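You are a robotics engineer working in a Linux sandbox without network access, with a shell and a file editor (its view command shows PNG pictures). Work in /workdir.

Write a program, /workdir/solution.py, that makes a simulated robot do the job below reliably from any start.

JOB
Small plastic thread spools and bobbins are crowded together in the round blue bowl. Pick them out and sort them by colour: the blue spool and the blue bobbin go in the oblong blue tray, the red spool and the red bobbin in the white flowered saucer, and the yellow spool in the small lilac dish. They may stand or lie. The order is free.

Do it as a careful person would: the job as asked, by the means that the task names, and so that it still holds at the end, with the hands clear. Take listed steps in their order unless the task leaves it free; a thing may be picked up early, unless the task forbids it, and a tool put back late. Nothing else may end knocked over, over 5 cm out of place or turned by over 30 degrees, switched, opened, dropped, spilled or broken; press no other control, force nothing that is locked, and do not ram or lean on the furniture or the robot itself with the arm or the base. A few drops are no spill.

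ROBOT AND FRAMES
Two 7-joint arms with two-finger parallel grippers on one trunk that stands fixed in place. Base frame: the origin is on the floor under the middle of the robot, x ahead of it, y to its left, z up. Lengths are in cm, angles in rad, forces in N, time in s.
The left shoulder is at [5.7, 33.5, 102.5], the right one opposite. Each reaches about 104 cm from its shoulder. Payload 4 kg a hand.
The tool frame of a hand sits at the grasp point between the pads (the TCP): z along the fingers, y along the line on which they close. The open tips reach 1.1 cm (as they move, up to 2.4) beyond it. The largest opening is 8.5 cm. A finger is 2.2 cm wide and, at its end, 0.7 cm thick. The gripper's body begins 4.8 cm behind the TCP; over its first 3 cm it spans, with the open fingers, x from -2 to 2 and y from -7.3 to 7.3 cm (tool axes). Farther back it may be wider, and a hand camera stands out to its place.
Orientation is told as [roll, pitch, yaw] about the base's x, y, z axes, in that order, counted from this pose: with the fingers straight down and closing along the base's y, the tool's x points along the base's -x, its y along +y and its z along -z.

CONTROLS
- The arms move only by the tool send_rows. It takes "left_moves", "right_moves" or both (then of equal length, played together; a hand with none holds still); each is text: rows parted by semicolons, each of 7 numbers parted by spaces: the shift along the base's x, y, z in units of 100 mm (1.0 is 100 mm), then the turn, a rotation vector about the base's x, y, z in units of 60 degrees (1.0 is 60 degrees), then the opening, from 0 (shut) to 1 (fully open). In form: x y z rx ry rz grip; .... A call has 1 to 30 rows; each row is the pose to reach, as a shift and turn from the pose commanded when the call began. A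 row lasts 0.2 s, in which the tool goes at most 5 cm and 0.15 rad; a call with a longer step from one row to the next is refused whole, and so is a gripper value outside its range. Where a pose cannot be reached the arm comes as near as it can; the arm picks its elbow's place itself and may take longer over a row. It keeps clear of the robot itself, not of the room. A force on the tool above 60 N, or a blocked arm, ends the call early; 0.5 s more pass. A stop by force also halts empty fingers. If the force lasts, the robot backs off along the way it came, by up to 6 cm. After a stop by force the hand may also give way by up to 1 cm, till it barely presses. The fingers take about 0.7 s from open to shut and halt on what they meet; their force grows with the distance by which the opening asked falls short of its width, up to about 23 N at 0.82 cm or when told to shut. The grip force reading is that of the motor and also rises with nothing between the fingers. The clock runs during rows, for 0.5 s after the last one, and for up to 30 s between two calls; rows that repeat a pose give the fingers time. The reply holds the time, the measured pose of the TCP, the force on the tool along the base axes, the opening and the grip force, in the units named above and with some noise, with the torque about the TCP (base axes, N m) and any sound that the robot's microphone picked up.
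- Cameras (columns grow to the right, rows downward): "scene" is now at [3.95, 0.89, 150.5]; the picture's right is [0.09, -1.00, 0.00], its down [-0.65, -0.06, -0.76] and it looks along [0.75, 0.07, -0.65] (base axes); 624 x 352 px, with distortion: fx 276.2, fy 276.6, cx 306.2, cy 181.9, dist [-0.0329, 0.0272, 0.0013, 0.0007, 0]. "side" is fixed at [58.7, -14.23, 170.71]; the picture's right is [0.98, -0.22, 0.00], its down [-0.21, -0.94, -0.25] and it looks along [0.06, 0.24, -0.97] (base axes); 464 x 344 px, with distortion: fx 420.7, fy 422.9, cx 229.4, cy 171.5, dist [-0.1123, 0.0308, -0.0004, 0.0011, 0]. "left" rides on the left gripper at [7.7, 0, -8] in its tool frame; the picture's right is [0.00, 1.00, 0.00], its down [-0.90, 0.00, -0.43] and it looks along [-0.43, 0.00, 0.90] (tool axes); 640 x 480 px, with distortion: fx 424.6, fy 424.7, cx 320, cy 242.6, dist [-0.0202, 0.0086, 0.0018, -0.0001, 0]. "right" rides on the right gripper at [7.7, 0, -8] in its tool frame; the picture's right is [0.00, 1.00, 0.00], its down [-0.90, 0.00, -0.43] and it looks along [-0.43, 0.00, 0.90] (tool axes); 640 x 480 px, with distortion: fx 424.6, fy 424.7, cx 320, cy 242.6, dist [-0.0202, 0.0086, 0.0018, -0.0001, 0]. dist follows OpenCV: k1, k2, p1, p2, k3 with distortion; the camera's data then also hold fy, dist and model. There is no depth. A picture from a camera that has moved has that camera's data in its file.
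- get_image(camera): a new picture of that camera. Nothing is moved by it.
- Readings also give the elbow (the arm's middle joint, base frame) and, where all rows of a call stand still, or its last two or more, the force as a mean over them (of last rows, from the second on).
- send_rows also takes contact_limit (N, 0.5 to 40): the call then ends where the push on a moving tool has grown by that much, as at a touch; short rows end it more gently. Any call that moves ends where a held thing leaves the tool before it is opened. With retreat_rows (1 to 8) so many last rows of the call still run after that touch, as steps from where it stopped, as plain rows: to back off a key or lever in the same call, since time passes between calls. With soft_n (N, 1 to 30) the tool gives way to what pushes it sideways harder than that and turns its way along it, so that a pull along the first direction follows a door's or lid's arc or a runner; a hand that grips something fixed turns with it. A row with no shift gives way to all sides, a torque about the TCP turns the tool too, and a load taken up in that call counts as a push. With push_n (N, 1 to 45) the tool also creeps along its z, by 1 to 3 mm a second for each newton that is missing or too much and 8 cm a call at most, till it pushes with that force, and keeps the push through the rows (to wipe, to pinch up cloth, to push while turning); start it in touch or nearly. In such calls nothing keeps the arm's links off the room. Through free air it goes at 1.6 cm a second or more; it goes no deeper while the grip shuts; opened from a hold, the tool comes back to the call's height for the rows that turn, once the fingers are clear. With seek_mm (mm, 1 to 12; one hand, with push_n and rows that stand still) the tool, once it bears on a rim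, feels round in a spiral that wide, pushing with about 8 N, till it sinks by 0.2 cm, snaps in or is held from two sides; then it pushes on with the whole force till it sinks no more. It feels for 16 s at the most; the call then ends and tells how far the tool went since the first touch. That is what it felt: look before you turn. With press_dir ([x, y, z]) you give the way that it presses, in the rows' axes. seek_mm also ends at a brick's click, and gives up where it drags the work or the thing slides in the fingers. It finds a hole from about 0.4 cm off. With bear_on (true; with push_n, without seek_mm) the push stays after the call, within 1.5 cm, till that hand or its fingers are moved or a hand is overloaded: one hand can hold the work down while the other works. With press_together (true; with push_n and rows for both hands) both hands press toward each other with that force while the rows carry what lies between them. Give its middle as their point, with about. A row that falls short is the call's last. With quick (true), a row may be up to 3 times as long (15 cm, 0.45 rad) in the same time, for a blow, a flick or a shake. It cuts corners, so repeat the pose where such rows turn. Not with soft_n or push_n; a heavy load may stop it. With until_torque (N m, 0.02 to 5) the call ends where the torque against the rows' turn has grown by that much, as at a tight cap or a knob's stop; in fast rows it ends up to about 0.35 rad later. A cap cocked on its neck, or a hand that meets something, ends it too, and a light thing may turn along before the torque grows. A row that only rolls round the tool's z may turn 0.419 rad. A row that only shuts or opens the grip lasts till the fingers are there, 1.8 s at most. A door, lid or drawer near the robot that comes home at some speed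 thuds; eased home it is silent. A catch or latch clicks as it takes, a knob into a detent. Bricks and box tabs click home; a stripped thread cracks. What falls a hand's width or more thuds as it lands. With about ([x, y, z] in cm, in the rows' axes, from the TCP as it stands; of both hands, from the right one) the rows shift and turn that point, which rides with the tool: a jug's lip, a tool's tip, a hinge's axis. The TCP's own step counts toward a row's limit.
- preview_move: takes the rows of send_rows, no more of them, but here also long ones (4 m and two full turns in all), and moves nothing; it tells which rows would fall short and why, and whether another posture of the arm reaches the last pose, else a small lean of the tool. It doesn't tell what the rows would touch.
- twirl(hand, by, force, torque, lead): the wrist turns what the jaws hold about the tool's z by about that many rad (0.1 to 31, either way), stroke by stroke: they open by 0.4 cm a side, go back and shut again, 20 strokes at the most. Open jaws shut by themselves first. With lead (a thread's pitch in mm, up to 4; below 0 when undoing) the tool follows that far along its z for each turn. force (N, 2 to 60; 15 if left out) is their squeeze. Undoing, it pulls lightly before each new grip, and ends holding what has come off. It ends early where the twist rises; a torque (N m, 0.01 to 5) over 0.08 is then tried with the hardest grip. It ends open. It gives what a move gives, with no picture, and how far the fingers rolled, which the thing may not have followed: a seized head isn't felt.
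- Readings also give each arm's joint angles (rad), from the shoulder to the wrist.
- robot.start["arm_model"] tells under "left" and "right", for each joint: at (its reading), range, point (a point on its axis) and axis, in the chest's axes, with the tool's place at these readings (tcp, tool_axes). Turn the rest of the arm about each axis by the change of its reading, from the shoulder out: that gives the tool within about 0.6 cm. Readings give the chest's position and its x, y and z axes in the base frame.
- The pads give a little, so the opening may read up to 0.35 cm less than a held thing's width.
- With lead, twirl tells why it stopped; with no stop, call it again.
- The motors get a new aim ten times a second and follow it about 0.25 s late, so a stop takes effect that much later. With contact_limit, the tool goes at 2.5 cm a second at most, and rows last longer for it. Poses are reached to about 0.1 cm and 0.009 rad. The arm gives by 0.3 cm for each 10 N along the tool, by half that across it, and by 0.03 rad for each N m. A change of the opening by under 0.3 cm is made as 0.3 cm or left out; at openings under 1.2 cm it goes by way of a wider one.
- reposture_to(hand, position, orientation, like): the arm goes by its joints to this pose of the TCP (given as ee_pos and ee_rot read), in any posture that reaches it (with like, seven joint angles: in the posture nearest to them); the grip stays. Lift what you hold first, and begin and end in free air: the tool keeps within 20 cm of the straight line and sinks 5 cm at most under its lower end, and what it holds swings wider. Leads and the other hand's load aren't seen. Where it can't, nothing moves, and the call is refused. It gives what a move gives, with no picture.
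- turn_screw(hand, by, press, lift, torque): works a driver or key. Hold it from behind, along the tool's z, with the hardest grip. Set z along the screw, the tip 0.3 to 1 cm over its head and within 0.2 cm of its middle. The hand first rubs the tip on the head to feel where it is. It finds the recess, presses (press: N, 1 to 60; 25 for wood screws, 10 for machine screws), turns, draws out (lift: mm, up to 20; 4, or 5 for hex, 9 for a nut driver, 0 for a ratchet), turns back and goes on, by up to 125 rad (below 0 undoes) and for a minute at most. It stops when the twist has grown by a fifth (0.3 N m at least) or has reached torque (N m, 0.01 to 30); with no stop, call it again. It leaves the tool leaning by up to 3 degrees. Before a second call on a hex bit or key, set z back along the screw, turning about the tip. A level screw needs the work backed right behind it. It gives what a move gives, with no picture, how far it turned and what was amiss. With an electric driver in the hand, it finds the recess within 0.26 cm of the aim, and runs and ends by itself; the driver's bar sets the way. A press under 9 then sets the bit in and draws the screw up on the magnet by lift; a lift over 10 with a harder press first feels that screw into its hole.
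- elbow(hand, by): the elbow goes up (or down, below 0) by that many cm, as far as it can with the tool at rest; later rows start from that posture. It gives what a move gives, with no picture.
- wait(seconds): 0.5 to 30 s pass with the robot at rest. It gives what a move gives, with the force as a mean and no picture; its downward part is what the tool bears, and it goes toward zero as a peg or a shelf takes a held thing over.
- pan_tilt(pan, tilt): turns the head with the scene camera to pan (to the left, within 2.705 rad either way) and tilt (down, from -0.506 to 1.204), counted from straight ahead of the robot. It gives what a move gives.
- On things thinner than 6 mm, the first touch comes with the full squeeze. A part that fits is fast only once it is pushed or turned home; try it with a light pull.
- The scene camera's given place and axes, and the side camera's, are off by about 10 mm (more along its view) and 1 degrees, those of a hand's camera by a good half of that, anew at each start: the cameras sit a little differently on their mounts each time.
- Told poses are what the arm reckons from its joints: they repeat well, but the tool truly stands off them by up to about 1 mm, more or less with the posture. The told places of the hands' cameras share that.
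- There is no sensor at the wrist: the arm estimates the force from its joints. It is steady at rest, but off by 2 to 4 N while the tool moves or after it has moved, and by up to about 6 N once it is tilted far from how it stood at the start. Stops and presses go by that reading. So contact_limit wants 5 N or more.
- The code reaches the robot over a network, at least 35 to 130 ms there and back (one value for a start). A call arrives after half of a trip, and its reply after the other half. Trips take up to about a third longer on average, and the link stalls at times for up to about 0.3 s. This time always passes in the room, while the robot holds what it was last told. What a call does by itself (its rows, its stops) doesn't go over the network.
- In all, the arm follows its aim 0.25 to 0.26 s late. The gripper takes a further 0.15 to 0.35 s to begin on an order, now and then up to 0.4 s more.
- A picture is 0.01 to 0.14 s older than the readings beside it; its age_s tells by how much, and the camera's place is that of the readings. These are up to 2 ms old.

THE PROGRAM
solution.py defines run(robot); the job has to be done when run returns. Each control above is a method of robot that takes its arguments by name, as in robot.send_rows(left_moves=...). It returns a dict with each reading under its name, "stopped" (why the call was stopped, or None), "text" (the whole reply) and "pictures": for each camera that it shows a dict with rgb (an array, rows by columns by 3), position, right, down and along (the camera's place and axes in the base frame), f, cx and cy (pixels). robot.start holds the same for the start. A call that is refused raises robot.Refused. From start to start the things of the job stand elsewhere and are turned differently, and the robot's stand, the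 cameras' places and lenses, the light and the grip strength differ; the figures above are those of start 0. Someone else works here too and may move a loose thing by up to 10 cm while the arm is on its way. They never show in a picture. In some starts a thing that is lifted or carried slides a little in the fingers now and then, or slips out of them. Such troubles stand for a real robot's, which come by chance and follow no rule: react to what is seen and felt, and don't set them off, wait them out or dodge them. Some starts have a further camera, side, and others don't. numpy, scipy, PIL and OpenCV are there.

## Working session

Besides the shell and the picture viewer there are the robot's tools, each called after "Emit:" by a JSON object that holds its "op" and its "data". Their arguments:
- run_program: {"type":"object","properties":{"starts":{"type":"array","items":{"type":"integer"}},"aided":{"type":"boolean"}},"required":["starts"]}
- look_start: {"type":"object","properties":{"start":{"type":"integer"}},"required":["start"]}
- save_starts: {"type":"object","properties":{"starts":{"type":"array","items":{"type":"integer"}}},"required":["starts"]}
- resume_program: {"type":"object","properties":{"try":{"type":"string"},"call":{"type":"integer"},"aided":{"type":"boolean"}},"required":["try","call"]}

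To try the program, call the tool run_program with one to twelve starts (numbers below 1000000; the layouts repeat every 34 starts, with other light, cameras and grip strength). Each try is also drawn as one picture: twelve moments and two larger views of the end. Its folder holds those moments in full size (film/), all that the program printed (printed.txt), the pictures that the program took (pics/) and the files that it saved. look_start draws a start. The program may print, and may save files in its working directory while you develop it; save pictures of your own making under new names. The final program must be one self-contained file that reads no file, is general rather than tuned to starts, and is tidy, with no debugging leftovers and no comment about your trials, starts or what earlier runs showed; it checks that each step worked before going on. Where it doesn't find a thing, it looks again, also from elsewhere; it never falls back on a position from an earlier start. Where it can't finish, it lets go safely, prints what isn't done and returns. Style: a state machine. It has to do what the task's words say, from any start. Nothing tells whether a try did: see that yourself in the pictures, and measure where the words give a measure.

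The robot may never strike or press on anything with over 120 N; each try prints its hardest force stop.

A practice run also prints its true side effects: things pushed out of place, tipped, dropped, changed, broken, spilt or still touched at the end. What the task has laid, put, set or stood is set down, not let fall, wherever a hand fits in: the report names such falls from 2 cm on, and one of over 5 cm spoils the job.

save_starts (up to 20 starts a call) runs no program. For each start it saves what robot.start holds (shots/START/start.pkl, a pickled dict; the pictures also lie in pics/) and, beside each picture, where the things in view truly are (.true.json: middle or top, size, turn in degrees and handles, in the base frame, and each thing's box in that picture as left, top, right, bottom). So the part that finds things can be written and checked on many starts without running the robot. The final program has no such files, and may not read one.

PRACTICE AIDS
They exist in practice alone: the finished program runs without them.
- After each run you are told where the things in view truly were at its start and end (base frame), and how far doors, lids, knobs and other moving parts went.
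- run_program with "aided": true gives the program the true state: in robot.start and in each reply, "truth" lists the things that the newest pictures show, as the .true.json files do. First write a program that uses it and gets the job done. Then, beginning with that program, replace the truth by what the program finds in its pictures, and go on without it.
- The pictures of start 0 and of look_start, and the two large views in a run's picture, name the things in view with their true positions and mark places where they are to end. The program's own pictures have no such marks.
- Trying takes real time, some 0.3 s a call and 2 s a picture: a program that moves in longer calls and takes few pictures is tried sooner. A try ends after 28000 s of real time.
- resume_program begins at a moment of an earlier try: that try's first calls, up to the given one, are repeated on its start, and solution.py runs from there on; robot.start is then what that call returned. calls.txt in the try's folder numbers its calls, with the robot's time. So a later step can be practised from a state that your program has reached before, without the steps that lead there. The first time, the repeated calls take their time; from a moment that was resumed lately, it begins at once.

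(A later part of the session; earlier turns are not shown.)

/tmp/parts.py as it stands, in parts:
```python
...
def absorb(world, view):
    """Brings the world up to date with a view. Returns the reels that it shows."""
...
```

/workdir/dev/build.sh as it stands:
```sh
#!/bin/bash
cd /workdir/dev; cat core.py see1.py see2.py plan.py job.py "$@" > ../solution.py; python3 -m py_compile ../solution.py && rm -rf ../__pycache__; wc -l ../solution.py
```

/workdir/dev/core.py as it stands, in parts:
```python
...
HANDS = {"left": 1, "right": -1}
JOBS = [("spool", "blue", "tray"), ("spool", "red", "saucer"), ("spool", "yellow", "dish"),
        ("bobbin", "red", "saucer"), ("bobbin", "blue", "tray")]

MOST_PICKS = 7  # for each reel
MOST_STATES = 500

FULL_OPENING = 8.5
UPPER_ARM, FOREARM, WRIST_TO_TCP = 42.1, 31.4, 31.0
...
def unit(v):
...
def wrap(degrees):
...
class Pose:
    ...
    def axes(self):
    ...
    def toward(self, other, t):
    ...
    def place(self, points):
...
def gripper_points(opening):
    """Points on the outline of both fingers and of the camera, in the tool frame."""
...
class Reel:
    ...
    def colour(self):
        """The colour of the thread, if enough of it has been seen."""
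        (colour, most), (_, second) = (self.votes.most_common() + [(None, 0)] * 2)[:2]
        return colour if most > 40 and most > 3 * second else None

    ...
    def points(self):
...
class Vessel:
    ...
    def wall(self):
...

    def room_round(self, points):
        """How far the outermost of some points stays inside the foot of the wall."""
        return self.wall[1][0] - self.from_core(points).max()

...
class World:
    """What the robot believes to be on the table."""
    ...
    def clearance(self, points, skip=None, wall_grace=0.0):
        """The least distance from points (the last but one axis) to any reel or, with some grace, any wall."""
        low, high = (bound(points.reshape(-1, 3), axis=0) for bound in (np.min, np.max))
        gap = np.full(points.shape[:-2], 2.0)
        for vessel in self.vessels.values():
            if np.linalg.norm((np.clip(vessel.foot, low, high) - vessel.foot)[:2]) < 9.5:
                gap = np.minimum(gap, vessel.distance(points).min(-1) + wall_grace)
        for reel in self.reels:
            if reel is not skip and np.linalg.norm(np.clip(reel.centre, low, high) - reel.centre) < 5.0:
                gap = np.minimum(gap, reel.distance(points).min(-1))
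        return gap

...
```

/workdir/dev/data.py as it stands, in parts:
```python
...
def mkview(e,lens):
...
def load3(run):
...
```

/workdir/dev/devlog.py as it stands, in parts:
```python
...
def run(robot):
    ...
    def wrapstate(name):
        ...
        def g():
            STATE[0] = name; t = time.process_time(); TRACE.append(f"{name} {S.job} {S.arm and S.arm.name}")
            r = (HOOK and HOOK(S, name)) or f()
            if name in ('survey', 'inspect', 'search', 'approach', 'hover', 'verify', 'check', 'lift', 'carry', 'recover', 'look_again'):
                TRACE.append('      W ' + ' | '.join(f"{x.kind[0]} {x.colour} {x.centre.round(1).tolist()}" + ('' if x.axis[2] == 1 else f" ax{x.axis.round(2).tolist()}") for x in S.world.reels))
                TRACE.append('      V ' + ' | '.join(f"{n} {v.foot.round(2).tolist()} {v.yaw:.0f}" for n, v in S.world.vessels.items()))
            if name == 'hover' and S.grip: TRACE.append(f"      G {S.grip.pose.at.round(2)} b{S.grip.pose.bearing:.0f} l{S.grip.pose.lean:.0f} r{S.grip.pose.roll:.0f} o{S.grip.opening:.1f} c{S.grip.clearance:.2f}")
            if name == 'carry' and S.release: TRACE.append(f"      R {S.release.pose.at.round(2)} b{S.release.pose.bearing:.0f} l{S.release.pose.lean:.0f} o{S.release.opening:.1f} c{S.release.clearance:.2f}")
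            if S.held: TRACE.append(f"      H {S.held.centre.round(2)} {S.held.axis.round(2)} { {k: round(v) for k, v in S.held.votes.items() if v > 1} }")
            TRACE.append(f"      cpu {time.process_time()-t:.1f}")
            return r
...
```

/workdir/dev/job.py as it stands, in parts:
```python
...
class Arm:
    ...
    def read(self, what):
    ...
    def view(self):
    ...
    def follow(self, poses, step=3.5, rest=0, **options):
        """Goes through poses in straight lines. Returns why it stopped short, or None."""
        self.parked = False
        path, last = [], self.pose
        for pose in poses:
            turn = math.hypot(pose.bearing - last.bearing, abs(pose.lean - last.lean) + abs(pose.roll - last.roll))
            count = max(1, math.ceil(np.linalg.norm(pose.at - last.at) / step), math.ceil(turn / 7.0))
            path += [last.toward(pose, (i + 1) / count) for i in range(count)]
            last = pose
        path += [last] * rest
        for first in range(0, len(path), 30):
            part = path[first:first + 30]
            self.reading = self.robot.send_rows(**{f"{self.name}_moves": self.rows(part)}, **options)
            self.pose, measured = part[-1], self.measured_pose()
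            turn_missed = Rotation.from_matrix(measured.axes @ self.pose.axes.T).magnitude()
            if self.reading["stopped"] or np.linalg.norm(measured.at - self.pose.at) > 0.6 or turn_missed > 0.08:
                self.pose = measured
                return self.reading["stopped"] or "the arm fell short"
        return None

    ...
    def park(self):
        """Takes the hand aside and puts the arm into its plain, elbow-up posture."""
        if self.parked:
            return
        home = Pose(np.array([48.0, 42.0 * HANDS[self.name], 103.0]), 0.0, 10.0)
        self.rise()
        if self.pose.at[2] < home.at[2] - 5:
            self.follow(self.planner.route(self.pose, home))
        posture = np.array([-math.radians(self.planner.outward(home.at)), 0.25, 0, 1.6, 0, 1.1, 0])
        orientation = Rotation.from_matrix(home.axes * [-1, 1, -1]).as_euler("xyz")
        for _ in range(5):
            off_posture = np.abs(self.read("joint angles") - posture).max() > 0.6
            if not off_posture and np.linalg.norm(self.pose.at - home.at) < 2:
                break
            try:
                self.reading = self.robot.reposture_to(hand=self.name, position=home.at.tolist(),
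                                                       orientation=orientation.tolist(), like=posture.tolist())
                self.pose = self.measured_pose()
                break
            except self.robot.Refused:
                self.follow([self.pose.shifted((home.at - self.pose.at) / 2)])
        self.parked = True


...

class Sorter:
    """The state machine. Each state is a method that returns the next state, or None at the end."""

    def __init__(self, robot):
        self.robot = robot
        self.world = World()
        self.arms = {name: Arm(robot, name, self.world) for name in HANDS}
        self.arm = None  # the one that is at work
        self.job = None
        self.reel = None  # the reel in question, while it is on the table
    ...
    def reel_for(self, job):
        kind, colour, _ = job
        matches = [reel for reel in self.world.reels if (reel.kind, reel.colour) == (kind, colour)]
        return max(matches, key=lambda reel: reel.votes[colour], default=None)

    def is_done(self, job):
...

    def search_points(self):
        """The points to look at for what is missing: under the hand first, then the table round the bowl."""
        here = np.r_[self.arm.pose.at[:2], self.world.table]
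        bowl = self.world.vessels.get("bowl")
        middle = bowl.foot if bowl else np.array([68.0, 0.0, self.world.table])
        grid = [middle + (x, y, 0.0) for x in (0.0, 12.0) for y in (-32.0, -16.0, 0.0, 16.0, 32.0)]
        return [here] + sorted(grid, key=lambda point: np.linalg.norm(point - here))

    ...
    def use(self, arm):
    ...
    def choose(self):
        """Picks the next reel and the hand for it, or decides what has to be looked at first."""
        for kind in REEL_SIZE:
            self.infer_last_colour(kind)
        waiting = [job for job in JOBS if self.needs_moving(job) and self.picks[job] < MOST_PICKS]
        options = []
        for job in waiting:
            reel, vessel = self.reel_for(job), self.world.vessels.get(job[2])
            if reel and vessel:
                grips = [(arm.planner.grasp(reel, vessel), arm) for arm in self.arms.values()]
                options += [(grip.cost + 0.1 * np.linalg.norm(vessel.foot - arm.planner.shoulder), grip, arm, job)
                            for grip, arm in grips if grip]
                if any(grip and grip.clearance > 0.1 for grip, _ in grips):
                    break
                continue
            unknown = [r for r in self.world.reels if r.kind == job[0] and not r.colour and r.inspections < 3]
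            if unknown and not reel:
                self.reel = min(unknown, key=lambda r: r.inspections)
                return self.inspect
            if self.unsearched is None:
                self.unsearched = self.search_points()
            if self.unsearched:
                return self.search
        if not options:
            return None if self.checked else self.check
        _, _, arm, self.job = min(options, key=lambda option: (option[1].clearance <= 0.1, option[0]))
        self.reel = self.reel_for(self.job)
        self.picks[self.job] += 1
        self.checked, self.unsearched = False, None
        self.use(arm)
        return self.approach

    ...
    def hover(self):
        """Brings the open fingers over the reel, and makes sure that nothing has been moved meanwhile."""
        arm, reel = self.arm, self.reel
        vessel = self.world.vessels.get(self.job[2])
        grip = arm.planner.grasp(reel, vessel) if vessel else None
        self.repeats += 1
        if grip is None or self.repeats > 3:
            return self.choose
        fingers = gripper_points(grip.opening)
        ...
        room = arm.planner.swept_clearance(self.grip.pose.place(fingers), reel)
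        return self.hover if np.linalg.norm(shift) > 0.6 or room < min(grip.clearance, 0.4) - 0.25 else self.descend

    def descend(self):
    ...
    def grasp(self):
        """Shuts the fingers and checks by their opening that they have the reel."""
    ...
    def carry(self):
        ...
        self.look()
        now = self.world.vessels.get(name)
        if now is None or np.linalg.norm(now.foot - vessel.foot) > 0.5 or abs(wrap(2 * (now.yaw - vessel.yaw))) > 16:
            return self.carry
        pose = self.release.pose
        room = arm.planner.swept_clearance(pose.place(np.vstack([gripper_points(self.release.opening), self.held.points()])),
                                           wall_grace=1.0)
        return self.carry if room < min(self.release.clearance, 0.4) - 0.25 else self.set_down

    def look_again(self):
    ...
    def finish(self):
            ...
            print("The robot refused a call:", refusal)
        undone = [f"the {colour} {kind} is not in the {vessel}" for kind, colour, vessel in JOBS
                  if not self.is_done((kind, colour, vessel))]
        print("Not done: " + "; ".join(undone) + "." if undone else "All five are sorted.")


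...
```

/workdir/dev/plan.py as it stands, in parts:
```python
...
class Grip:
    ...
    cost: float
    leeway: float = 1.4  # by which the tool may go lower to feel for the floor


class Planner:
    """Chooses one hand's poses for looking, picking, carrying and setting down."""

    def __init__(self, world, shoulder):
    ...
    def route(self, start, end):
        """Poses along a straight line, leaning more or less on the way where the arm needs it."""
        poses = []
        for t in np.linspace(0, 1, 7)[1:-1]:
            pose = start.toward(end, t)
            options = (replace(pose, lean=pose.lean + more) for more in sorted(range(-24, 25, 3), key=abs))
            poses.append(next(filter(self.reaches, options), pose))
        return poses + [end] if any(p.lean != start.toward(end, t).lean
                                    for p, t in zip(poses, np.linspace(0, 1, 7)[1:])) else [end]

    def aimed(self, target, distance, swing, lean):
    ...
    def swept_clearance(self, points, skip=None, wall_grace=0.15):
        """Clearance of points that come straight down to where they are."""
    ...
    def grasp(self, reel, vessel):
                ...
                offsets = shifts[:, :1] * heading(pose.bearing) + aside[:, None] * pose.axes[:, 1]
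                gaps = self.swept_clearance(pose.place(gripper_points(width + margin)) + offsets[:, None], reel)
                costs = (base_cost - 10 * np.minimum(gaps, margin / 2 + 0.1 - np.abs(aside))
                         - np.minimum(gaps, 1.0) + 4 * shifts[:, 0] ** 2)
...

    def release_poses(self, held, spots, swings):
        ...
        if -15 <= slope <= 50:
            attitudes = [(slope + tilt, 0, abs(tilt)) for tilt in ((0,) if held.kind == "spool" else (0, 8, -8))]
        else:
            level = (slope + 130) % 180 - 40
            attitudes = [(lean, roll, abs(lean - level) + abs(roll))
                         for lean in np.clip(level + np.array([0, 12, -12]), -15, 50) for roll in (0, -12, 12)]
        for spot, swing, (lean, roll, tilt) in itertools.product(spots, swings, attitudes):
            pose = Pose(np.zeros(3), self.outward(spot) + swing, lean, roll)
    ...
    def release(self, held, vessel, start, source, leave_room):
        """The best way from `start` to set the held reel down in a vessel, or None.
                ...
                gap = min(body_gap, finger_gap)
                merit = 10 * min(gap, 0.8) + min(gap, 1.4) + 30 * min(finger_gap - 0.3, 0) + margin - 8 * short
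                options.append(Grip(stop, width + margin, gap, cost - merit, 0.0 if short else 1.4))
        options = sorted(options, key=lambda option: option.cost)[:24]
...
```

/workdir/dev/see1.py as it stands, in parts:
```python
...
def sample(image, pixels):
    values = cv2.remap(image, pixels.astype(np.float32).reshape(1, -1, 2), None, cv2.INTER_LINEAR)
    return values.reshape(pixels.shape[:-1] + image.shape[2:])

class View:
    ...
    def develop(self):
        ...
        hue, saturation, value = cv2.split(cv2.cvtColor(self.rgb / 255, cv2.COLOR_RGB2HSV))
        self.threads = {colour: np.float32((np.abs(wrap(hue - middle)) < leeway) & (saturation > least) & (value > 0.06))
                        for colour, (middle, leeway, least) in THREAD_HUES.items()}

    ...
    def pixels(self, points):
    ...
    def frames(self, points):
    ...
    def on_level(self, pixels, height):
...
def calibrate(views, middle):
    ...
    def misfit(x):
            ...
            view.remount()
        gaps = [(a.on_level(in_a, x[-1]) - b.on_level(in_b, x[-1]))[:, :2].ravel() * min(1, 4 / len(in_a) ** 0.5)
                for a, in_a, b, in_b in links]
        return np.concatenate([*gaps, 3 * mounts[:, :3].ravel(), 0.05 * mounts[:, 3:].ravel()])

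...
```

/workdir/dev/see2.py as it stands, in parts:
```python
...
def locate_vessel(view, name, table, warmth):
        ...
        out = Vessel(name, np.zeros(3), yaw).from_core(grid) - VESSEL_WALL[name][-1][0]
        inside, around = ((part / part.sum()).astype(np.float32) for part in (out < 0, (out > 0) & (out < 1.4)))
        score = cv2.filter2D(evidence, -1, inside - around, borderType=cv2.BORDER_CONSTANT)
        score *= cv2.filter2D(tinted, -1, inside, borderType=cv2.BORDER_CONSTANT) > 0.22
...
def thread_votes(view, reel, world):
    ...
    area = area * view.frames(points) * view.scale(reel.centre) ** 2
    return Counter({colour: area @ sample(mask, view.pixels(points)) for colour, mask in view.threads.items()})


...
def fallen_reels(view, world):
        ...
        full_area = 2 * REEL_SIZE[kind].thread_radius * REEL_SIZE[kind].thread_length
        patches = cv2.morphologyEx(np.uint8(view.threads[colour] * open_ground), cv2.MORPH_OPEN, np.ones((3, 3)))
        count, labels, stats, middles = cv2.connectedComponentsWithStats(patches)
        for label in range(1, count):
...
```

```bash
cd /workdir/dev; python3 - <<'E'
def sub(f,a,b):
    s=open(f).read(); assert s.count(a)==1,(f,a,s.count(a)); open(f,'w').write(s.replace(a,b))
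sub('core.py','"""The least distance from points (the last but one axis) to any reel or, with some grace, any wall."""','"""The least distance from sets of points to any reel or, with some grace, to any wall."""')
sub('see1.py','''        self.threads = {colour: np.float32((np.abs(wrap(hue - middle)) < leeway) & (saturation > least) & (value > 0.06))
''','''        saturation = saturation * (value > 0.06)
        self.threads = {colour: np.float32((np.abs(wrap(hue - middle)) < leeway) & (saturation > least))
''')
sub('see1.py','''        gaps = [(a.on_level(in_a, x[-1]) - b.on_level(in_b, x[-1]))[:, :2].ravel() * min(1, 4 / len(in_a) ** 0.5)
                for a, in_a, b, in_b in links]
''','''        gaps = [(a.on_level(in_a, x[-1]) - b.on_level(in_b, x[-1]))[:, :2].ravel()
                * min(1, 4 / len(in_a) ** 0.5) for a, in_a, b, in_b in links]
''')
sub('see2.py','''        inside, around = ((part / part.sum()).astype(np.float32) for part in (out < 0, (out > 0) & (out < 1.4)))
''','''        inside, around = (np.float32(part / part.sum()) for part in (out < 0, (out > 0) & (out < 1.4)))
''')
sub('see2.py','''    return Counter({colour: area @ sample(mask, view.pixels(points)) for colour, mask in view.threads.items()})
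''','''    pixels = view.pixels(points)
    return Counter({colour: area @ sample(mask, pixels) for colour, mask in view.threads.items()})
''')
sub('see2.py','''        patches = cv2.morphologyEx(np.uint8(view.threads[colour] * open_ground), cv2.MORPH_OPEN, np.ones((3, 3)))
''','''        patches = np.uint8(view.threads[colour] * open_ground)
        patches = cv2.morphologyEx(patches, cv2.MORPH_OPEN, np.ones((3, 3)))
''')
sub('plan.py','''                gaps = self.swept_clearance(pose.place(gripper_points(width + margin)) + offsets[:, None], reel)
''','''                fingers = pose.place(gripper_points(width + margin))
                gaps = self.swept_clearance(fingers + offsets[:, None], reel)
''')
sub('plan.py','''            attitudes = [(slope + tilt, 0, abs(tilt)) for tilt in ((0,) if held.kind == "spool" else (0, 8, -8))]
''','''            tilts = (0,) if held.kind == "spool" else (0, 8, -8)
            attitudes = [(slope + tilt, 0, abs(tilt)) for tilt in tilts]
''')
sub('plan.py','''            attitudes = [(lean, roll, abs(lean - level) + abs(roll))
                         for lean in np.clip(level + np.array([0, 12, -12]), -15, 50) for roll in (0, -12, 12)]
''','''            leans = np.clip(level + np.array([0, 12, -12]), -15, 50)
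            attitudes = [(lean, roll, abs(lean - level) + abs(roll))
                         for lean in leans for roll in (0, -12, 12)]
''')
sub('plan.py','''                merit = 10 * min(gap, 0.8) + min(gap, 1.4) + 30 * min(finger_gap - 0.3, 0) + margin - 8 * short
''','''                jam_risk = max(0.3 - finger_gap, 0)
                merit = 10 * min(gap, 0.8) + min(gap, 1.4) + margin - 30 * jam_risk - 8 * short
''')
sub('plan.py','''        poses = []
        for t in np.linspace(0, 1, 7)[1:-1]:
            pose = start.toward(end, t)
            options = (replace(pose, lean=pose.lean + more) for more in sorted(range(-24, 25, 3), key=abs))
            poses.append(next(filter(self.reaches, options), pose))
        return poses + [end] if any(p.lean != start.toward(end, t).lean
                                    for p, t in zip(poses, np.linspace(0, 1, 7)[1:])) else [end]
''','''        def within_reach(pose):
            options = (replace(pose, lean=pose.lean + more) for more in sorted(range(-24, 25, 3), key=abs))
            return next(filter(self.reaches, options), pose)

        line = [start.toward(end, sixths / 6) for sixths in range(1, 6)]
        return [end] if all(map(self.reaches, line)) else [*map(within_reach, line), end]
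''')
sub('job.py','''            turn = math.hypot(pose.bearing - last.bearing, abs(pose.lean - last.lean) + abs(pose.roll - last.roll))
''','''            tilt = abs(pose.lean - last.lean) + abs(pose.roll - last.roll)
            turn = math.hypot(pose.bearing - last.bearing, tilt)
''')
sub('job.py','''            turn_missed = Rotation.from_matrix(measured.axes @ self.pose.axes.T).magnitude()
            if self.reading["stopped"] or np.linalg.norm(measured.at - self.pose.at) > 0.6 or turn_missed > 0.08:
''','''            way_missed = np.linalg.norm(measured.at - self.pose.at)
            turn_missed = Rotation.from_matrix(measured.axes @ self.pose.axes.T).magnitude()
            if self.reading["stopped"] or way_missed > 0.6 or turn_missed > 0.08:
''')
sub('job.py','''                self.reading = self.robot.reposture_to(hand=self.name, position=home.at.tolist(),
                                                       orientation=orientation.tolist(), like=posture.tolist())
''','''                self.reading = self.robot.reposture_to(
                    hand=self.name, position=home.at.tolist(), orientation=orientation.tolist(),
                    like=posture.tolist())
''')
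sub('job.py','''                grips = [(arm.planner.grasp(reel, vessel), arm) for arm in self.arms.values()]
                options += [(grip.cost + 0.1 * np.linalg.norm(vessel.foot - arm.planner.shoulder), grip, arm, job)
                            for grip, arm in grips if grip]
                if any(grip and grip.clearance > 0.1 for grip, _ in grips):
                    break
                continue
''','''                options += self.pick_options(job)
                if not all(option.tight for option in options):
                    break
                continue
''')
sub('job.py','''        _, _, arm, self.job = min(options, key=lambda option: (option[1].clearance <= 0.1, option[0]))
        self.reel = self.reel_for(self.job)
''','''        best = min(options, key=lambda option: (option.tight, option.cost))
        self.job, self.reel = best.job, self.reel_for(best.job)
''')
sub('job.py','''        self.checked, self.unsearched = False, None
        self.use(arm)
''','''        self.checked, self.unsearched = False, None
        self.use(best.arm)
''')
sub('job.py','''    def search_points(self):''','''    def pick_options(self, job):
        """The hands that can do a job as things stand now."""
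        reel, vessel = self.reel_for(job), self.world.vessels[job[2]]
        for arm in self.arms.values():
            grip = arm.planner.grasp(reel, vessel)
            if grip:
                stretch = np.linalg.norm(vessel.foot - arm.planner.shoulder)
                yield Option(job, arm, grip.clearance <= 0.1, grip.cost + 0.1 * stretch)

    def search_points(self):''')
sub('job.py','''class Sorter:
''','''Option = namedtuple("Option", "job arm tight cost")


class Sorter:
''')
sub('job.py','''        return self.hover if np.linalg.norm(shift) > 0.6 or room < min(grip.clearance, 0.4) - 0.25 else self.descend
''','''        return self.descend if np.linalg.norm(shift) < 0.6 and grip.still_fits(room) else self.hover
''')
sub('job.py','''        now = self.world.vessels.get(name)
        if now is None or np.linalg.norm(now.foot - vessel.foot) > 0.5 or abs(wrap(2 * (now.yaw - vessel.yaw))) > 16:
            return self.carry
        pose = self.release.pose
        room = arm.planner.swept_clearance(pose.place(np.vstack([gripper_points(self.release.opening), self.held.points()])),
                                           wall_grace=1.0)
        return self.carry if room < min(self.release.clearance, 0.4) - 0.25 else self.set_down
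''','''        if not vessel.stands_like(self.world.vessels.get(name)):
            return self.carry
        load = np.vstack([gripper_points(self.release.opening), self.held.points()])
        room = arm.planner.swept_clearance(self.release.pose.place(load), wall_grace=1.0)
        return self.set_down if self.release.still_fits(room) else self.carry
''')
sub('plan.py','''feel for the floor
''','''feel for the floor

    def still_fits(self, room):
        """Whether a clearance measured later is ample, or about as good as the planned one."""
        return room >= min(self.clearance, 0.4) - 0.25
''')
sub('core.py','''    def room_round(self, points):''','''    def stands_like(self, other):
        """Whether another sighting, if there is one, has the same place and turn."""
        return (other is not None and np.linalg.norm(other.foot - self.foot) <= 0.5
                and abs(wrap(2 * (other.yaw - self.yaw))) / 2 <= 8)

    def room_round(self, points):''')

# jobs by field name
sub('core.py','''JOBS = [("spool", "blue", "tray"), ("spool", "red", "saucer"), ("spool", "yellow", "dish"),
        ("bobbin", "red", "saucer"), ("bobbin", "blue", "tray")]
''','''Job = namedtuple("Job", "kind colour vessel")
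JOBS = [Job("spool", "blue", "tray"), Job("spool", "red", "saucer"), Job("spool", "yellow", "dish"),
        Job("bobbin", "red", "saucer"), Job("bobbin", "blue", "tray")]
''')
s=open('job.py').read()
s=s.replace('job[0]','job.kind').replace('job[1]','job.colour').replace('job[2]','job.vessel')
s=s.replace('''        kind, colour, _ = job
        matches = [reel for reel in self.world.reels if (reel.kind, reel.colour) == (kind, colour)]
        return max(matches, key=lambda reel: reel.votes[colour], default=None)
''','''        matches = [reel for reel in self.world.reels if (reel.kind, reel.colour) == (job.kind, job.colour)]
        return max(matches, key=lambda reel: reel.votes[job.colour], default=None)
''')
s=s.replace('''        undone = [f"the {colour} {kind} is not in the {vessel}" for kind, colour, vessel in JOBS
                  if not self.is_done((kind, colour, vessel))]
''','''        undone = [f"the {job.colour} {job.kind} is not seen in the {job.vessel}"
                  for job in JOBS if not self.is_done(job)]
''')
open('job.py','w').write(s)
for f in ('drop.py','shift.py'): pass
s=open('devlog.py').read().replace('f"{name} {S.job} ','f"{name} {S.job and tuple(S.job)} '); open('devlog.py','w').write(s)
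s=open('core.py').read()
open('core.py','w').write('''"""Sorts thread spools and bobbins by colour from a bowl into a tray, a saucer and a dish.

The hand cameras are calibrated on the grain of the table. Vessels and reels are found by fitting
their outlines to the pictures, and every new picture corrects what is believed about them.
The states of `Sorter` then move one reel at a time and check each step by sight or by touch.
"""
'''+s)
E
awk 'length>110 {print FILENAME": "FNR": "$0}' core.py see1.py see2.py plan.py job.py; cd ..; dev/build.sh devlog.py; sed -n '/^Option = /,$p' dev/job.py
```

```text
job.py: 285:             unknown = [r for r in self.world.reels if r.kind == job.kind and not r.colour and r.inspections < 3]
1505 ../solution.py
Option = namedtuple("Option", "job arm tight cost")


class Sorter:
    """The state machine. Each state is a method that returns the next state, or None at the end."""

    def __init__(self, robot):
        self.robot = robot
        self.world = World()
        self.arms = {name: Arm(robot, name, self.world) for name in HANDS}
        self.arm = None  # the one that is at work
        self.job = None
        self.reel = None  # the reel in question, while it is on the table
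        self.held = None  # the same in the tool's frame, while it is in the hand
        self.grip = None
        self.release = None
        self.goal = None  # where the reel's vessel was last known to be
        self.repeats = 0  # of the present step, after something has changed
        self.picks = Counter()
        self.surveys = 0
        self.unsearched = None  # the rest of the present search, once one has begun
        self.checked = False

    def run(self):
        state = self.survey
        try:
            for _ in range(MOST_STATES):
                state = state()
                if state is None:
                    break
        except self.robot.Refused as refusal:
            print("The robot refused a call:", refusal)
        self.finish()

    # ---- knowledge

    def reel_for(self, job):
        matches = [reel for reel in self.world.reels if (reel.kind, reel.colour) == (job.kind, job.colour)]
        return max(matches, key=lambda reel: reel.votes[job.colour], default=None)

    def is_done(self, job):
        reel, vessel = self.reel_for(job), self.world.vessels.get(job.vessel)
        return bool(reel and vessel and vessel.holds(reel.centre))

    def needs_moving(self, job):
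        """Whether a reel is not in its vessel, or juts out over the rim of one in which it could lie flat."""
        if not self.is_done(job):
            return True
        juts_out = self.world.vessels[job.vessel].room_round(self.reel_for(job).points()) < -0.6
        return juts_out and job.vessel != "dish" and self.picks[job] < 4

    def infer_last_colour(self, kind):
        """If all reels of a kind but one are known by colour, and one colour is missing, it is that one's."""
        missing = [job.colour for job in JOBS if job.kind == kind and not self.reel_for(job)]
        unknown = [reel for reel in self.world.reels if reel.kind == kind and not reel.colour]
        if len(missing) == len(unknown) == 1 and unknown[0].inspections and not unknown[0].votes["green"]:
            unknown[0].votes[missing[0]] += 41

    def pick_options(self, job):
        """The hands that can do a job as things stand now."""
        reel, vessel = self.reel_for(job), self.world.vessels[job.vessel]
        for arm in self.arms.values():
            grip = arm.planner.grasp(reel, vessel)
            if grip:
                stretch = np.linalg.norm(vessel.foot - arm.planner.shoulder)
                yield Option(job, arm, grip.clearance <= 0.1, grip.cost + 0.1 * stretch)

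    def search_points(self):
        """The points to look at for what is missing: under the hand first, then the table round the bowl."""
        here = np.r_[self.arm.pose.at[:2], self.world.table]
        bowl = self.world.vessels.get("bowl")
        middle = bowl.foot if bowl else np.array([68.0, 0.0, self.world.table])
        grid = [middle + (x, y, 0.0) for x in (0.0, 12.0) for y in (-32.0, -16.0, 0.0, 16.0, 32.0)]
        return [here] + sorted(grid, key=lambda point: np.linalg.norm(point - here))

    # ---- shared actions

    def use(self, arm):
        for other in self.arms.values():
            if other is not arm:
                other.park()
        self.arm = arm

    def nearer_arm(self, point):
        return min(self.arms.values(), key=lambda arm: np.linalg.norm(arm.planner.shoulder - point)
                   - 4.0 * (arm is self.arm))

    def look(self):
        """Takes a picture and learns from it. Returns the reels that it shows on the table."""
        view = self.arm.view()
        if self.held:
            carried = self.held.out_of_hand(view.tool)
            self.held.votes.update(thread_votes(view, carried, self.world))
            view.paint(view.free, carried.points(), 14)
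        return absorb(self.world, view)

    def look_down_at(self, point, height=23.0):
        pose = self.arm.planner.overhead(point, height)
        return self.look() if pose and self.arm.travel(pose) else []

    def confirm(self, reel, shown):
        """Whether a close look has shown a reel; if not, the reel is struck out, to be searched for anew."""
        if reel not in shown and reel in self.world.reels:
            self.world.reels.remove(reel)
        return reel in shown

    def still_holds(self):
        slipped_out = "left the tool" in str(self.arm.reading["stopped"])
        return self.arm.read("opening") > self.held.width - 0.5 and not slipped_out

    def carry_to(self, pose):
        """Takes the held reel over a pose, no higher than it must. Returns why it stopped short, or None."""
        arm = self.arm
        height = arm.planner.carry_height(arm.pose, pose, self.held)
        start = arm.pose.at_height(height)
        return arm.follow([start] + arm.planner.route(start, pose.at_height(height)), step=2.0, rest=2)

    def lower_to_touch(self, grip):
        """Lowers the held reel until it bears. Returns how far above the grip's pose that was."""
        arm, pose = self.arm, grip.pose
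        if not arm.follow([pose.shifted(1.0 * UP)], step=0.5, contact_limit=6):
            arm.follow([pose.shifted(-grip.leeway * UP)], step=0.2, contact_limit=5)
        return np.linalg.norm((arm.pose.at - pose.at)[:2]) + arm.pose.at[2] - pose.at[2]

    def let_go(self, opening):
        self.reel = self.held.out_of_hand(self.arm.pose)
        self.held = None
        self.world.reels.append(self.reel)
        self.arm.set_opening(opening)
        self.arm.rise()

    # ---- states

    def survey(self):
        """Looks over the table with both hands, and finds its height and the cameras' true mounts."""
        self.surveys += 1
        if self.surveys > 3:
            return None
        ahead = (62.0, 66.0, 57.0)[self.surveys - 1]
        views, middle = [], None
        for arm in self.arms.values():
            arm.park()
        for name, side in HANDS.items():
            self.use(self.arms[name])
            arm = self.arm
            arm.lens = Lens()
            for aside in (24.0, 6.0):
                if not arm.travel(Pose(np.array([ahead, side * aside, 104.0]), -15.0 * side, 32.0)):
                    return self.survey
                views.append(arm.view())
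            self.world.table = table_height(*views) if middle is None else middle[2]
            if self.world.table is None:
                return self.survey
            middle = np.array([ahead + 5.0, 0.0, self.world.table])
            for swing, lean in ((-70.0 * side, 42.0), (0.0, 10.0), (70.0 * side, 42.0)):
                pose = arm.planner.aimed(middle, 28.0, swing, lean)
                if arm.planner.reaches(pose) and arm.travel(pose):
                    views.append(arm.view())
        table = calibrate(views, middle)
        if table is None:
            return self.survey
        self.world.table = table
        for view in sorted(views, key=lambda view: -view.at[2]):
            absorb(self.world, view)
        return self.choose

    def choose(self):
        """Picks the next reel and the hand for it, or decides what has to be looked at first."""
        for kind in REEL_SIZE:
            self.infer_last_colour(kind)
        waiting = [job for job in JOBS if self.needs_moving(job) and self.picks[job] < MOST_PICKS]
        options = []
        for job in waiting:
            reel, vessel = self.reel_for(job), self.world.vessels.get(job.vessel)
            if reel and vessel:
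                options += self.pick_options(job)
                if not all(option.tight for option in options):
                    break
                continue
            unknown = [r for r in self.world.reels if r.kind == job.kind and not r.colour and r.inspections < 3]
            if unknown and not reel:
                self.reel = min(unknown, key=lambda r: r.inspections)
                return self.inspect
            if self.unsearched is None:
                self.unsearched = self.search_points()
            if self.unsearched:
                return self.search
        if not options:
            return None if self.checked else self.check
        best = min(options, key=lambda option: (option.tight, option.cost))
        self.job, self.reel = best.job, self.reel_for(best.job)
        self.picks[self.job] += 1
        self.checked, self.unsearched = False, None
        self.use(best.arm)
        return self.approach

    def inspect(self):
        """Looks at a reel from the side to see the colour of its thread."""
        self.use(self.nearer_arm(self.reel.centre))
        poses = self.arm.planner.side_views(self.reel)
        if poses and self.arm.travel(poses[2 * self.reel.inspections % len(poses)]):
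            self.look()
        self.reel.inspections += 1
        return self.choose

    def search(self):
        """Looks at the next part of the table for what is missing."""
        point = self.unsearched.pop(0)
        self.use(self.nearer_arm(point))
        self.look_down_at(point, 30.0)
        return self.choose

    def approach(self):
        """Takes a close look at the reel and its neighbours from above."""
        self.repeats = 0
        shown = self.look_down_at(self.reel.centre, 23.0 + 2.5 * ((self.picks[self.job] - 1) % 3))
        return self.hover if self.confirm(self.reel, shown) else self.choose

    def hover(self):
        """Brings the open fingers over the reel, and makes sure that nothing has been moved meanwhile."""
        arm, reel = self.arm, self.reel
        vessel = self.world.vessels.get(self.job.vessel)
        grip = arm.planner.grasp(reel, vessel) if vessel else None
        self.repeats += 1
        if grip is None or self.repeats > 3:
            return self.choose
        fingers = gripper_points(grip.opening)
        aimed_at, self.goal = reel.centre, vessel.foot
        if not arm.travel(grip.pose.at_height(self.world.table + SAFE_HEIGHT), grip.opening):
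            return self.choose
        self.look()
        if reel is not self.reel_for(self.job) or self.job.vessel not in self.world.vessels:
            return self.choose
        shift = (reel.centre - aimed_at) * (1, 1, 0)
        self.grip = replace(grip, pose=grip.pose.shifted(shift))
        room = arm.planner.swept_clearance(self.grip.pose.place(fingers), reel)
        return self.descend if np.linalg.norm(shift) < 0.6 and grip.still_fits(room) else self.hover

    def descend(self):
        """Lowers the fingers round the reel, feeling for anything in their way."""
        arm, pose = self.arm, self.grip.pose
        clear = arm.planner.passing_height(pose, pose, gripper_points(self.grip.opening))
        if arm.follow([pose.at_height(min(clear, arm.pose.at[2])), pose], step=0.6, contact_limit=6):
            if np.linalg.norm(arm.pose.at - pose.at) > (1.0 if self.reel.kind == "spool" else 0.45):
                arm.rise()
                return self.choose
            arm.follow([arm.pose.shifted(0.2 * UP)])
        return self.grasp

    def grasp(self):
        """Shuts the fingers and checks by their opening that they have the reel."""
        arm = self.arm
        arm.set_opening(0.0)
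        if not -0.45 < arm.read("opening") - self.reel.width < 0.3:
            arm.set_opening(self.grip.opening)
            arm.rise()
            return self.choose
        held = self.reel.in_hand(arm.pose)
        self.held = replace(held, centre=held.centre * (1, 0, 1), axis=unit(held.axis * (1, 0, 1)))
        self.grip = replace(self.grip, pose=arm.pose)
        self.world.reels.remove(self.reel)
        return self.lift

    def lift(self):
        """Lifts the reel just clear of the rim, and looks at how it sits and at its colour."""
        arm = self.arm
        self.repeats = 0
        height = self.world.table + 4.5 - arm.pose.at_height(0).place(self.held.points())[:, 2].min()
        stopped = arm.follow([arm.pose.at_height(height)], step=1.2, rest=1)
        if not self.still_holds():
            return self.recover
        if stopped:
            return self.put_back
        self.look()
        return self.carry if self.held.colour == self.job.colour else self.put_back

    def carry(self):
        """Carries the reel over its place, and makes sure that the vessel is still where it was."""
        arm, name = self.arm, self.job.vessel
        self.repeats += 1
        if self.repeats > 7:
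            return self.put_back
        vessel = self.world.vessels.get(name)
        if vessel is None or np.linalg.norm(vessel.foot - self.goal) > 1.5:
            return self.look_again
        more_to_come = any(job.vessel == name and job != self.job and not self.is_done(job) for job in JOBS)
        self.release = arm.planner.release(self.held, vessel, arm.pose, self.grip.pose.at, more_to_come)
        if self.release is None:
            return self.put_back
        stopped = self.carry_to(self.release.pose)
        if not self.still_holds():
            return self.recover
        if stopped:
            return self.put_back
        self.look()
        if not vessel.stands_like(self.world.vessels.get(name)):
            return self.carry
        load = np.vstack([gripper_points(self.release.opening), self.held.points()])
        room = arm.planner.swept_clearance(self.release.pose.place(load), wall_grace=1.0)
        return self.set_down if self.release.still_fits(room) else self.carry

    def look_again(self):
        """Something has changed at the vessel: looks down on it and its contents, the reel in the hand."""
        arm, name = self.arm, self.job.vessel
        if name in self.world.vessels:
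            self.goal = self.world.vessels[name].foot
        pose = arm.planner.overhead(self.goal - 5.0 * heading(arm.planner.outward(self.goal)), 28.0)
        if pose and not self.carry_to(pose):
            arm.follow([pose], step=2.0, rest=2)
        if not self.still_holds():
            return self.recover
        self.look()
        return self.carry if name in self.world.vessels else self.put_back

    def set_down(self):
        """Lowers the reel until the vessel bears it, and lets go."""
        too_high = self.lower_to_touch(self.release) > 1.4
        if not self.still_holds():
            return self.recover
        if too_high:  # something is in the way, or the reel has slid down in the fingers
            self.held = replace(self.held, centre=self.held.centre - 1.1 * UP @ self.arm.pose.axes)
            return self.look_again
        self.let_go(self.release.opening)
        return self.verify

    def put_back(self):
        """Sets the reel down where it was taken from."""
        self.carry_to(self.grip.pose)
        if self.still_holds():
            self.lower_to_touch(self.grip)
        if not self.still_holds():
            return self.recover
        self.let_go(self.grip.opening)
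        return self.verify

    def recover(self):
        """The reel has left the fingers: draws the hand clear and looks at what lies below."""
        self.held = None
        self.arm.rise()
        self.look_down_at(self.arm.pose.at, 27.0)
        return self.choose

    def verify(self):
        """Looks at the reel that was just set down."""
        self.look_down_at(self.reel.centre)
        return self.choose

    def check(self):
        """Looks once more at every reel that counts as sorted; one that is not seen there no longer does."""
        shown = []
        for job in sorted(JOBS, key=lambda job: job.vessel == "saucer"):
            reel = self.reel_for(job)
            if self.is_done(job) and reel not in shown:
                self.use(self.nearer_arm(reel.centre))
                shown += self.look_down_at(reel.centre)
                self.confirm(reel, shown)
        self.checked, self.unsearched = True, None
        return self.choose

    def finish(self):
        """Leaves the hands empty and clear, and reports."""
        try:
            if self.held:
                self.put_back()
            for arm in self.arms.values():
                arm.park()
        except self.robot.Refused as refusal:
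            print("The robot refused a call:", refusal)
        undone = [f"the {job.colour} {job.kind} is not seen in the {job.vessel}"
                  for job in JOBS if not self.is_done(job)]
        print("Not done: " + "; ".join(undone) + "." if undone else "All five are sorted.")


def run(robot):
    Sorter(robot).run()
```

```bash
cd /workdir; grep -c '^survey' runs/0{08,09,10,11,12,16,17,18,19}_*/trace.txt | awk -F: '{c[$2]++} END {for (k in c) print "surveys",k,c[k]}'; grep -l Traceback runs/0{09,1[0-9]}_*/printed.txt; python3 - <<'E'
import re,glob,numpy as np,collections
D=collections.defaultdict(list)
for r in glob.glob('/workdir/runs/01[2-9]_*/trace.txt'):
    L=open(r).read().split('\n'); prev=None; st=None
    for l in L:
        if l and l[0]!=' ': st=l
        if l.strip().startswith('H '):
            v=eval(l[l.index('{'):])
            if st.startswith('grasp'): prev=v
            if st.startswith('lift'):
                kind,col=re.findall(r"'(\w+)'",st)[:2]
                D[kind,col].append((v.get(col,0)-prev.get(col,0), sum(v[k]-prev.get(k,0) for k in v if k!=col)))
for k,v in D.items():
    v=np.array(v); print(k,len(v),np.sort(v[:,0])[:6],np.sort(v[:,1])[-3:])
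E
```

```text
surveys 1 74
('spool', 'blue') 58 [ 0  0  0  0  6 19] [0 0 0]
('spool', 'red') 50 [   0 1077 1347 1562 2608 2636] [0 0 0]
('spool', 'yellow') 51 [0 0 0 0 0 0] [0 0 0]
('bobbin', 'red') 48 [161 217 217 257 262 302] [0 0 0]
('bobbin', 'blue') 50 [  0 181 206 208 227 237] [0 0 1]
```

```bash
cd /workdir/dev; python3 - <<'E'
def sub(f,a,b):
    s=open(f).read(); assert s.count(a)==1,(f,a,s.count(a)); open(f,'w').write(s.replace(a,b))
sub('core.py','''MOST_STATES = 500
''','''MOST_STATES = 500
LEAST_VOTES = 40  # pixels of thread that it takes to name a colour
''')
sub('core.py','most > 40 and','most >= LEAST_VOTES and')
sub('job.py','votes[missing[0]] += 41','votes[missing[0]] += LEAST_VOTES')
sub('job.py','''        self.held = replace(held, centre=held.centre * (1, 0, 1), axis=unit(held.axis * (1, 0, 1)))
''','''        self.held = replace(held, centre=held.centre * (1, 0, 1), axis=unit(held.axis * (1, 0, 1)),
                            votes=Counter({self.job.colour: LEAST_VOTES}))  # few, so a close look can outvote them
'''.replace("  # few, so a close look can outvote them",""))
sub('job.py','''        unknown = [reel for reel in self.world.reels if reel.kind == kind and not reel.colour]
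        if len(missing)''','''        unknown = self.colourless(kind)
        if len(missing)''')
sub('job.py','''            unknown = [r for r in self.world.reels if r.kind == job.kind and not r.colour and r.inspections < 3]
''','''            unknown = [other for other in self.colourless(job.kind) if other.inspections < 3]
''')
sub('job.py','key=lambda r: r.inspections','key=lambda other: other.inspections')
sub('job.py','''    def is_done(self, job):''','''    def colourless(self, kind):
        """The reels of a kind whose thread has not been seen well enough yet."""
        return [reel for reel in self.world.reels if reel.kind == kind and not reel.colour]

    def is_done(self, job):''')
sub('job.py','''        middle = bowl.foot if bowl else np.array([68.0, 0.0, self.world.table])
''','''        middle = bowl.foot if bowl else self.surveyed
''')
sub('job.py','''        self.surveys = 0
''','''        self.surveys = 0
        self.surveyed = None  # the middle of the part of the table that the survey has covered
''')
sub('job.py','''        self.world.table = table
''','''        self.world.table, self.surveyed = table, middle
''')
sub('see1.py','''    values = cv2.remap(image, pixels.astype(np.float32).reshape(1, -1, 2), None, cv2.INTER_LINEAR)
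''','''    values = cv2.remap(image, np.array(pixels, np.float32, order="C", ndmin=3), None, cv2.INTER_LINEAR)
''')
E
cd ..; dev/build.sh devlog.py; awk 'length>110' dev/{core,see1,see2,plan,job}.py; cat > /tmp/t_abs.py <<'E'
exec(open('/workdir/dev/data.py').read())
L,lens,z=load3('/workdir/runs/016_start42'); W=World(z)
for e in L[:14]:
    v=mkview(e,lens[e['hand']]); absorb(W,v)
print([(r.kind,r.colour,r.centre.round(1)) for r in W.reels],list(W.vessels))
print(v.frames(np.array([70.,0,75])), v.frames(np.array([[70.,0,75]]*3)).shape, sample(v.rgb,np.zeros((4,5,2))).shape, sample(v.rgb,np.zeros((5,2))).shape)
E
python3 /tmp/t_abs.py
```

```text
1512 ../solution.py
[('spool', 'green', array([82.2,  4.9, 77.6])), ('bobbin', 'red', array([66.5, -3.7, 75.9])), ('spool', 'red', array([69.4, -2.6, 78. ])), ('bobbin', None, array([66.5, -6.8, 75.9])), ('spool', 'yellow', array([71.7, -5.2, 78. ]))] ['saucer', 'bowl', 'dish', 'tray']
False (3,) (4, 5, 3) (5, 3)
```

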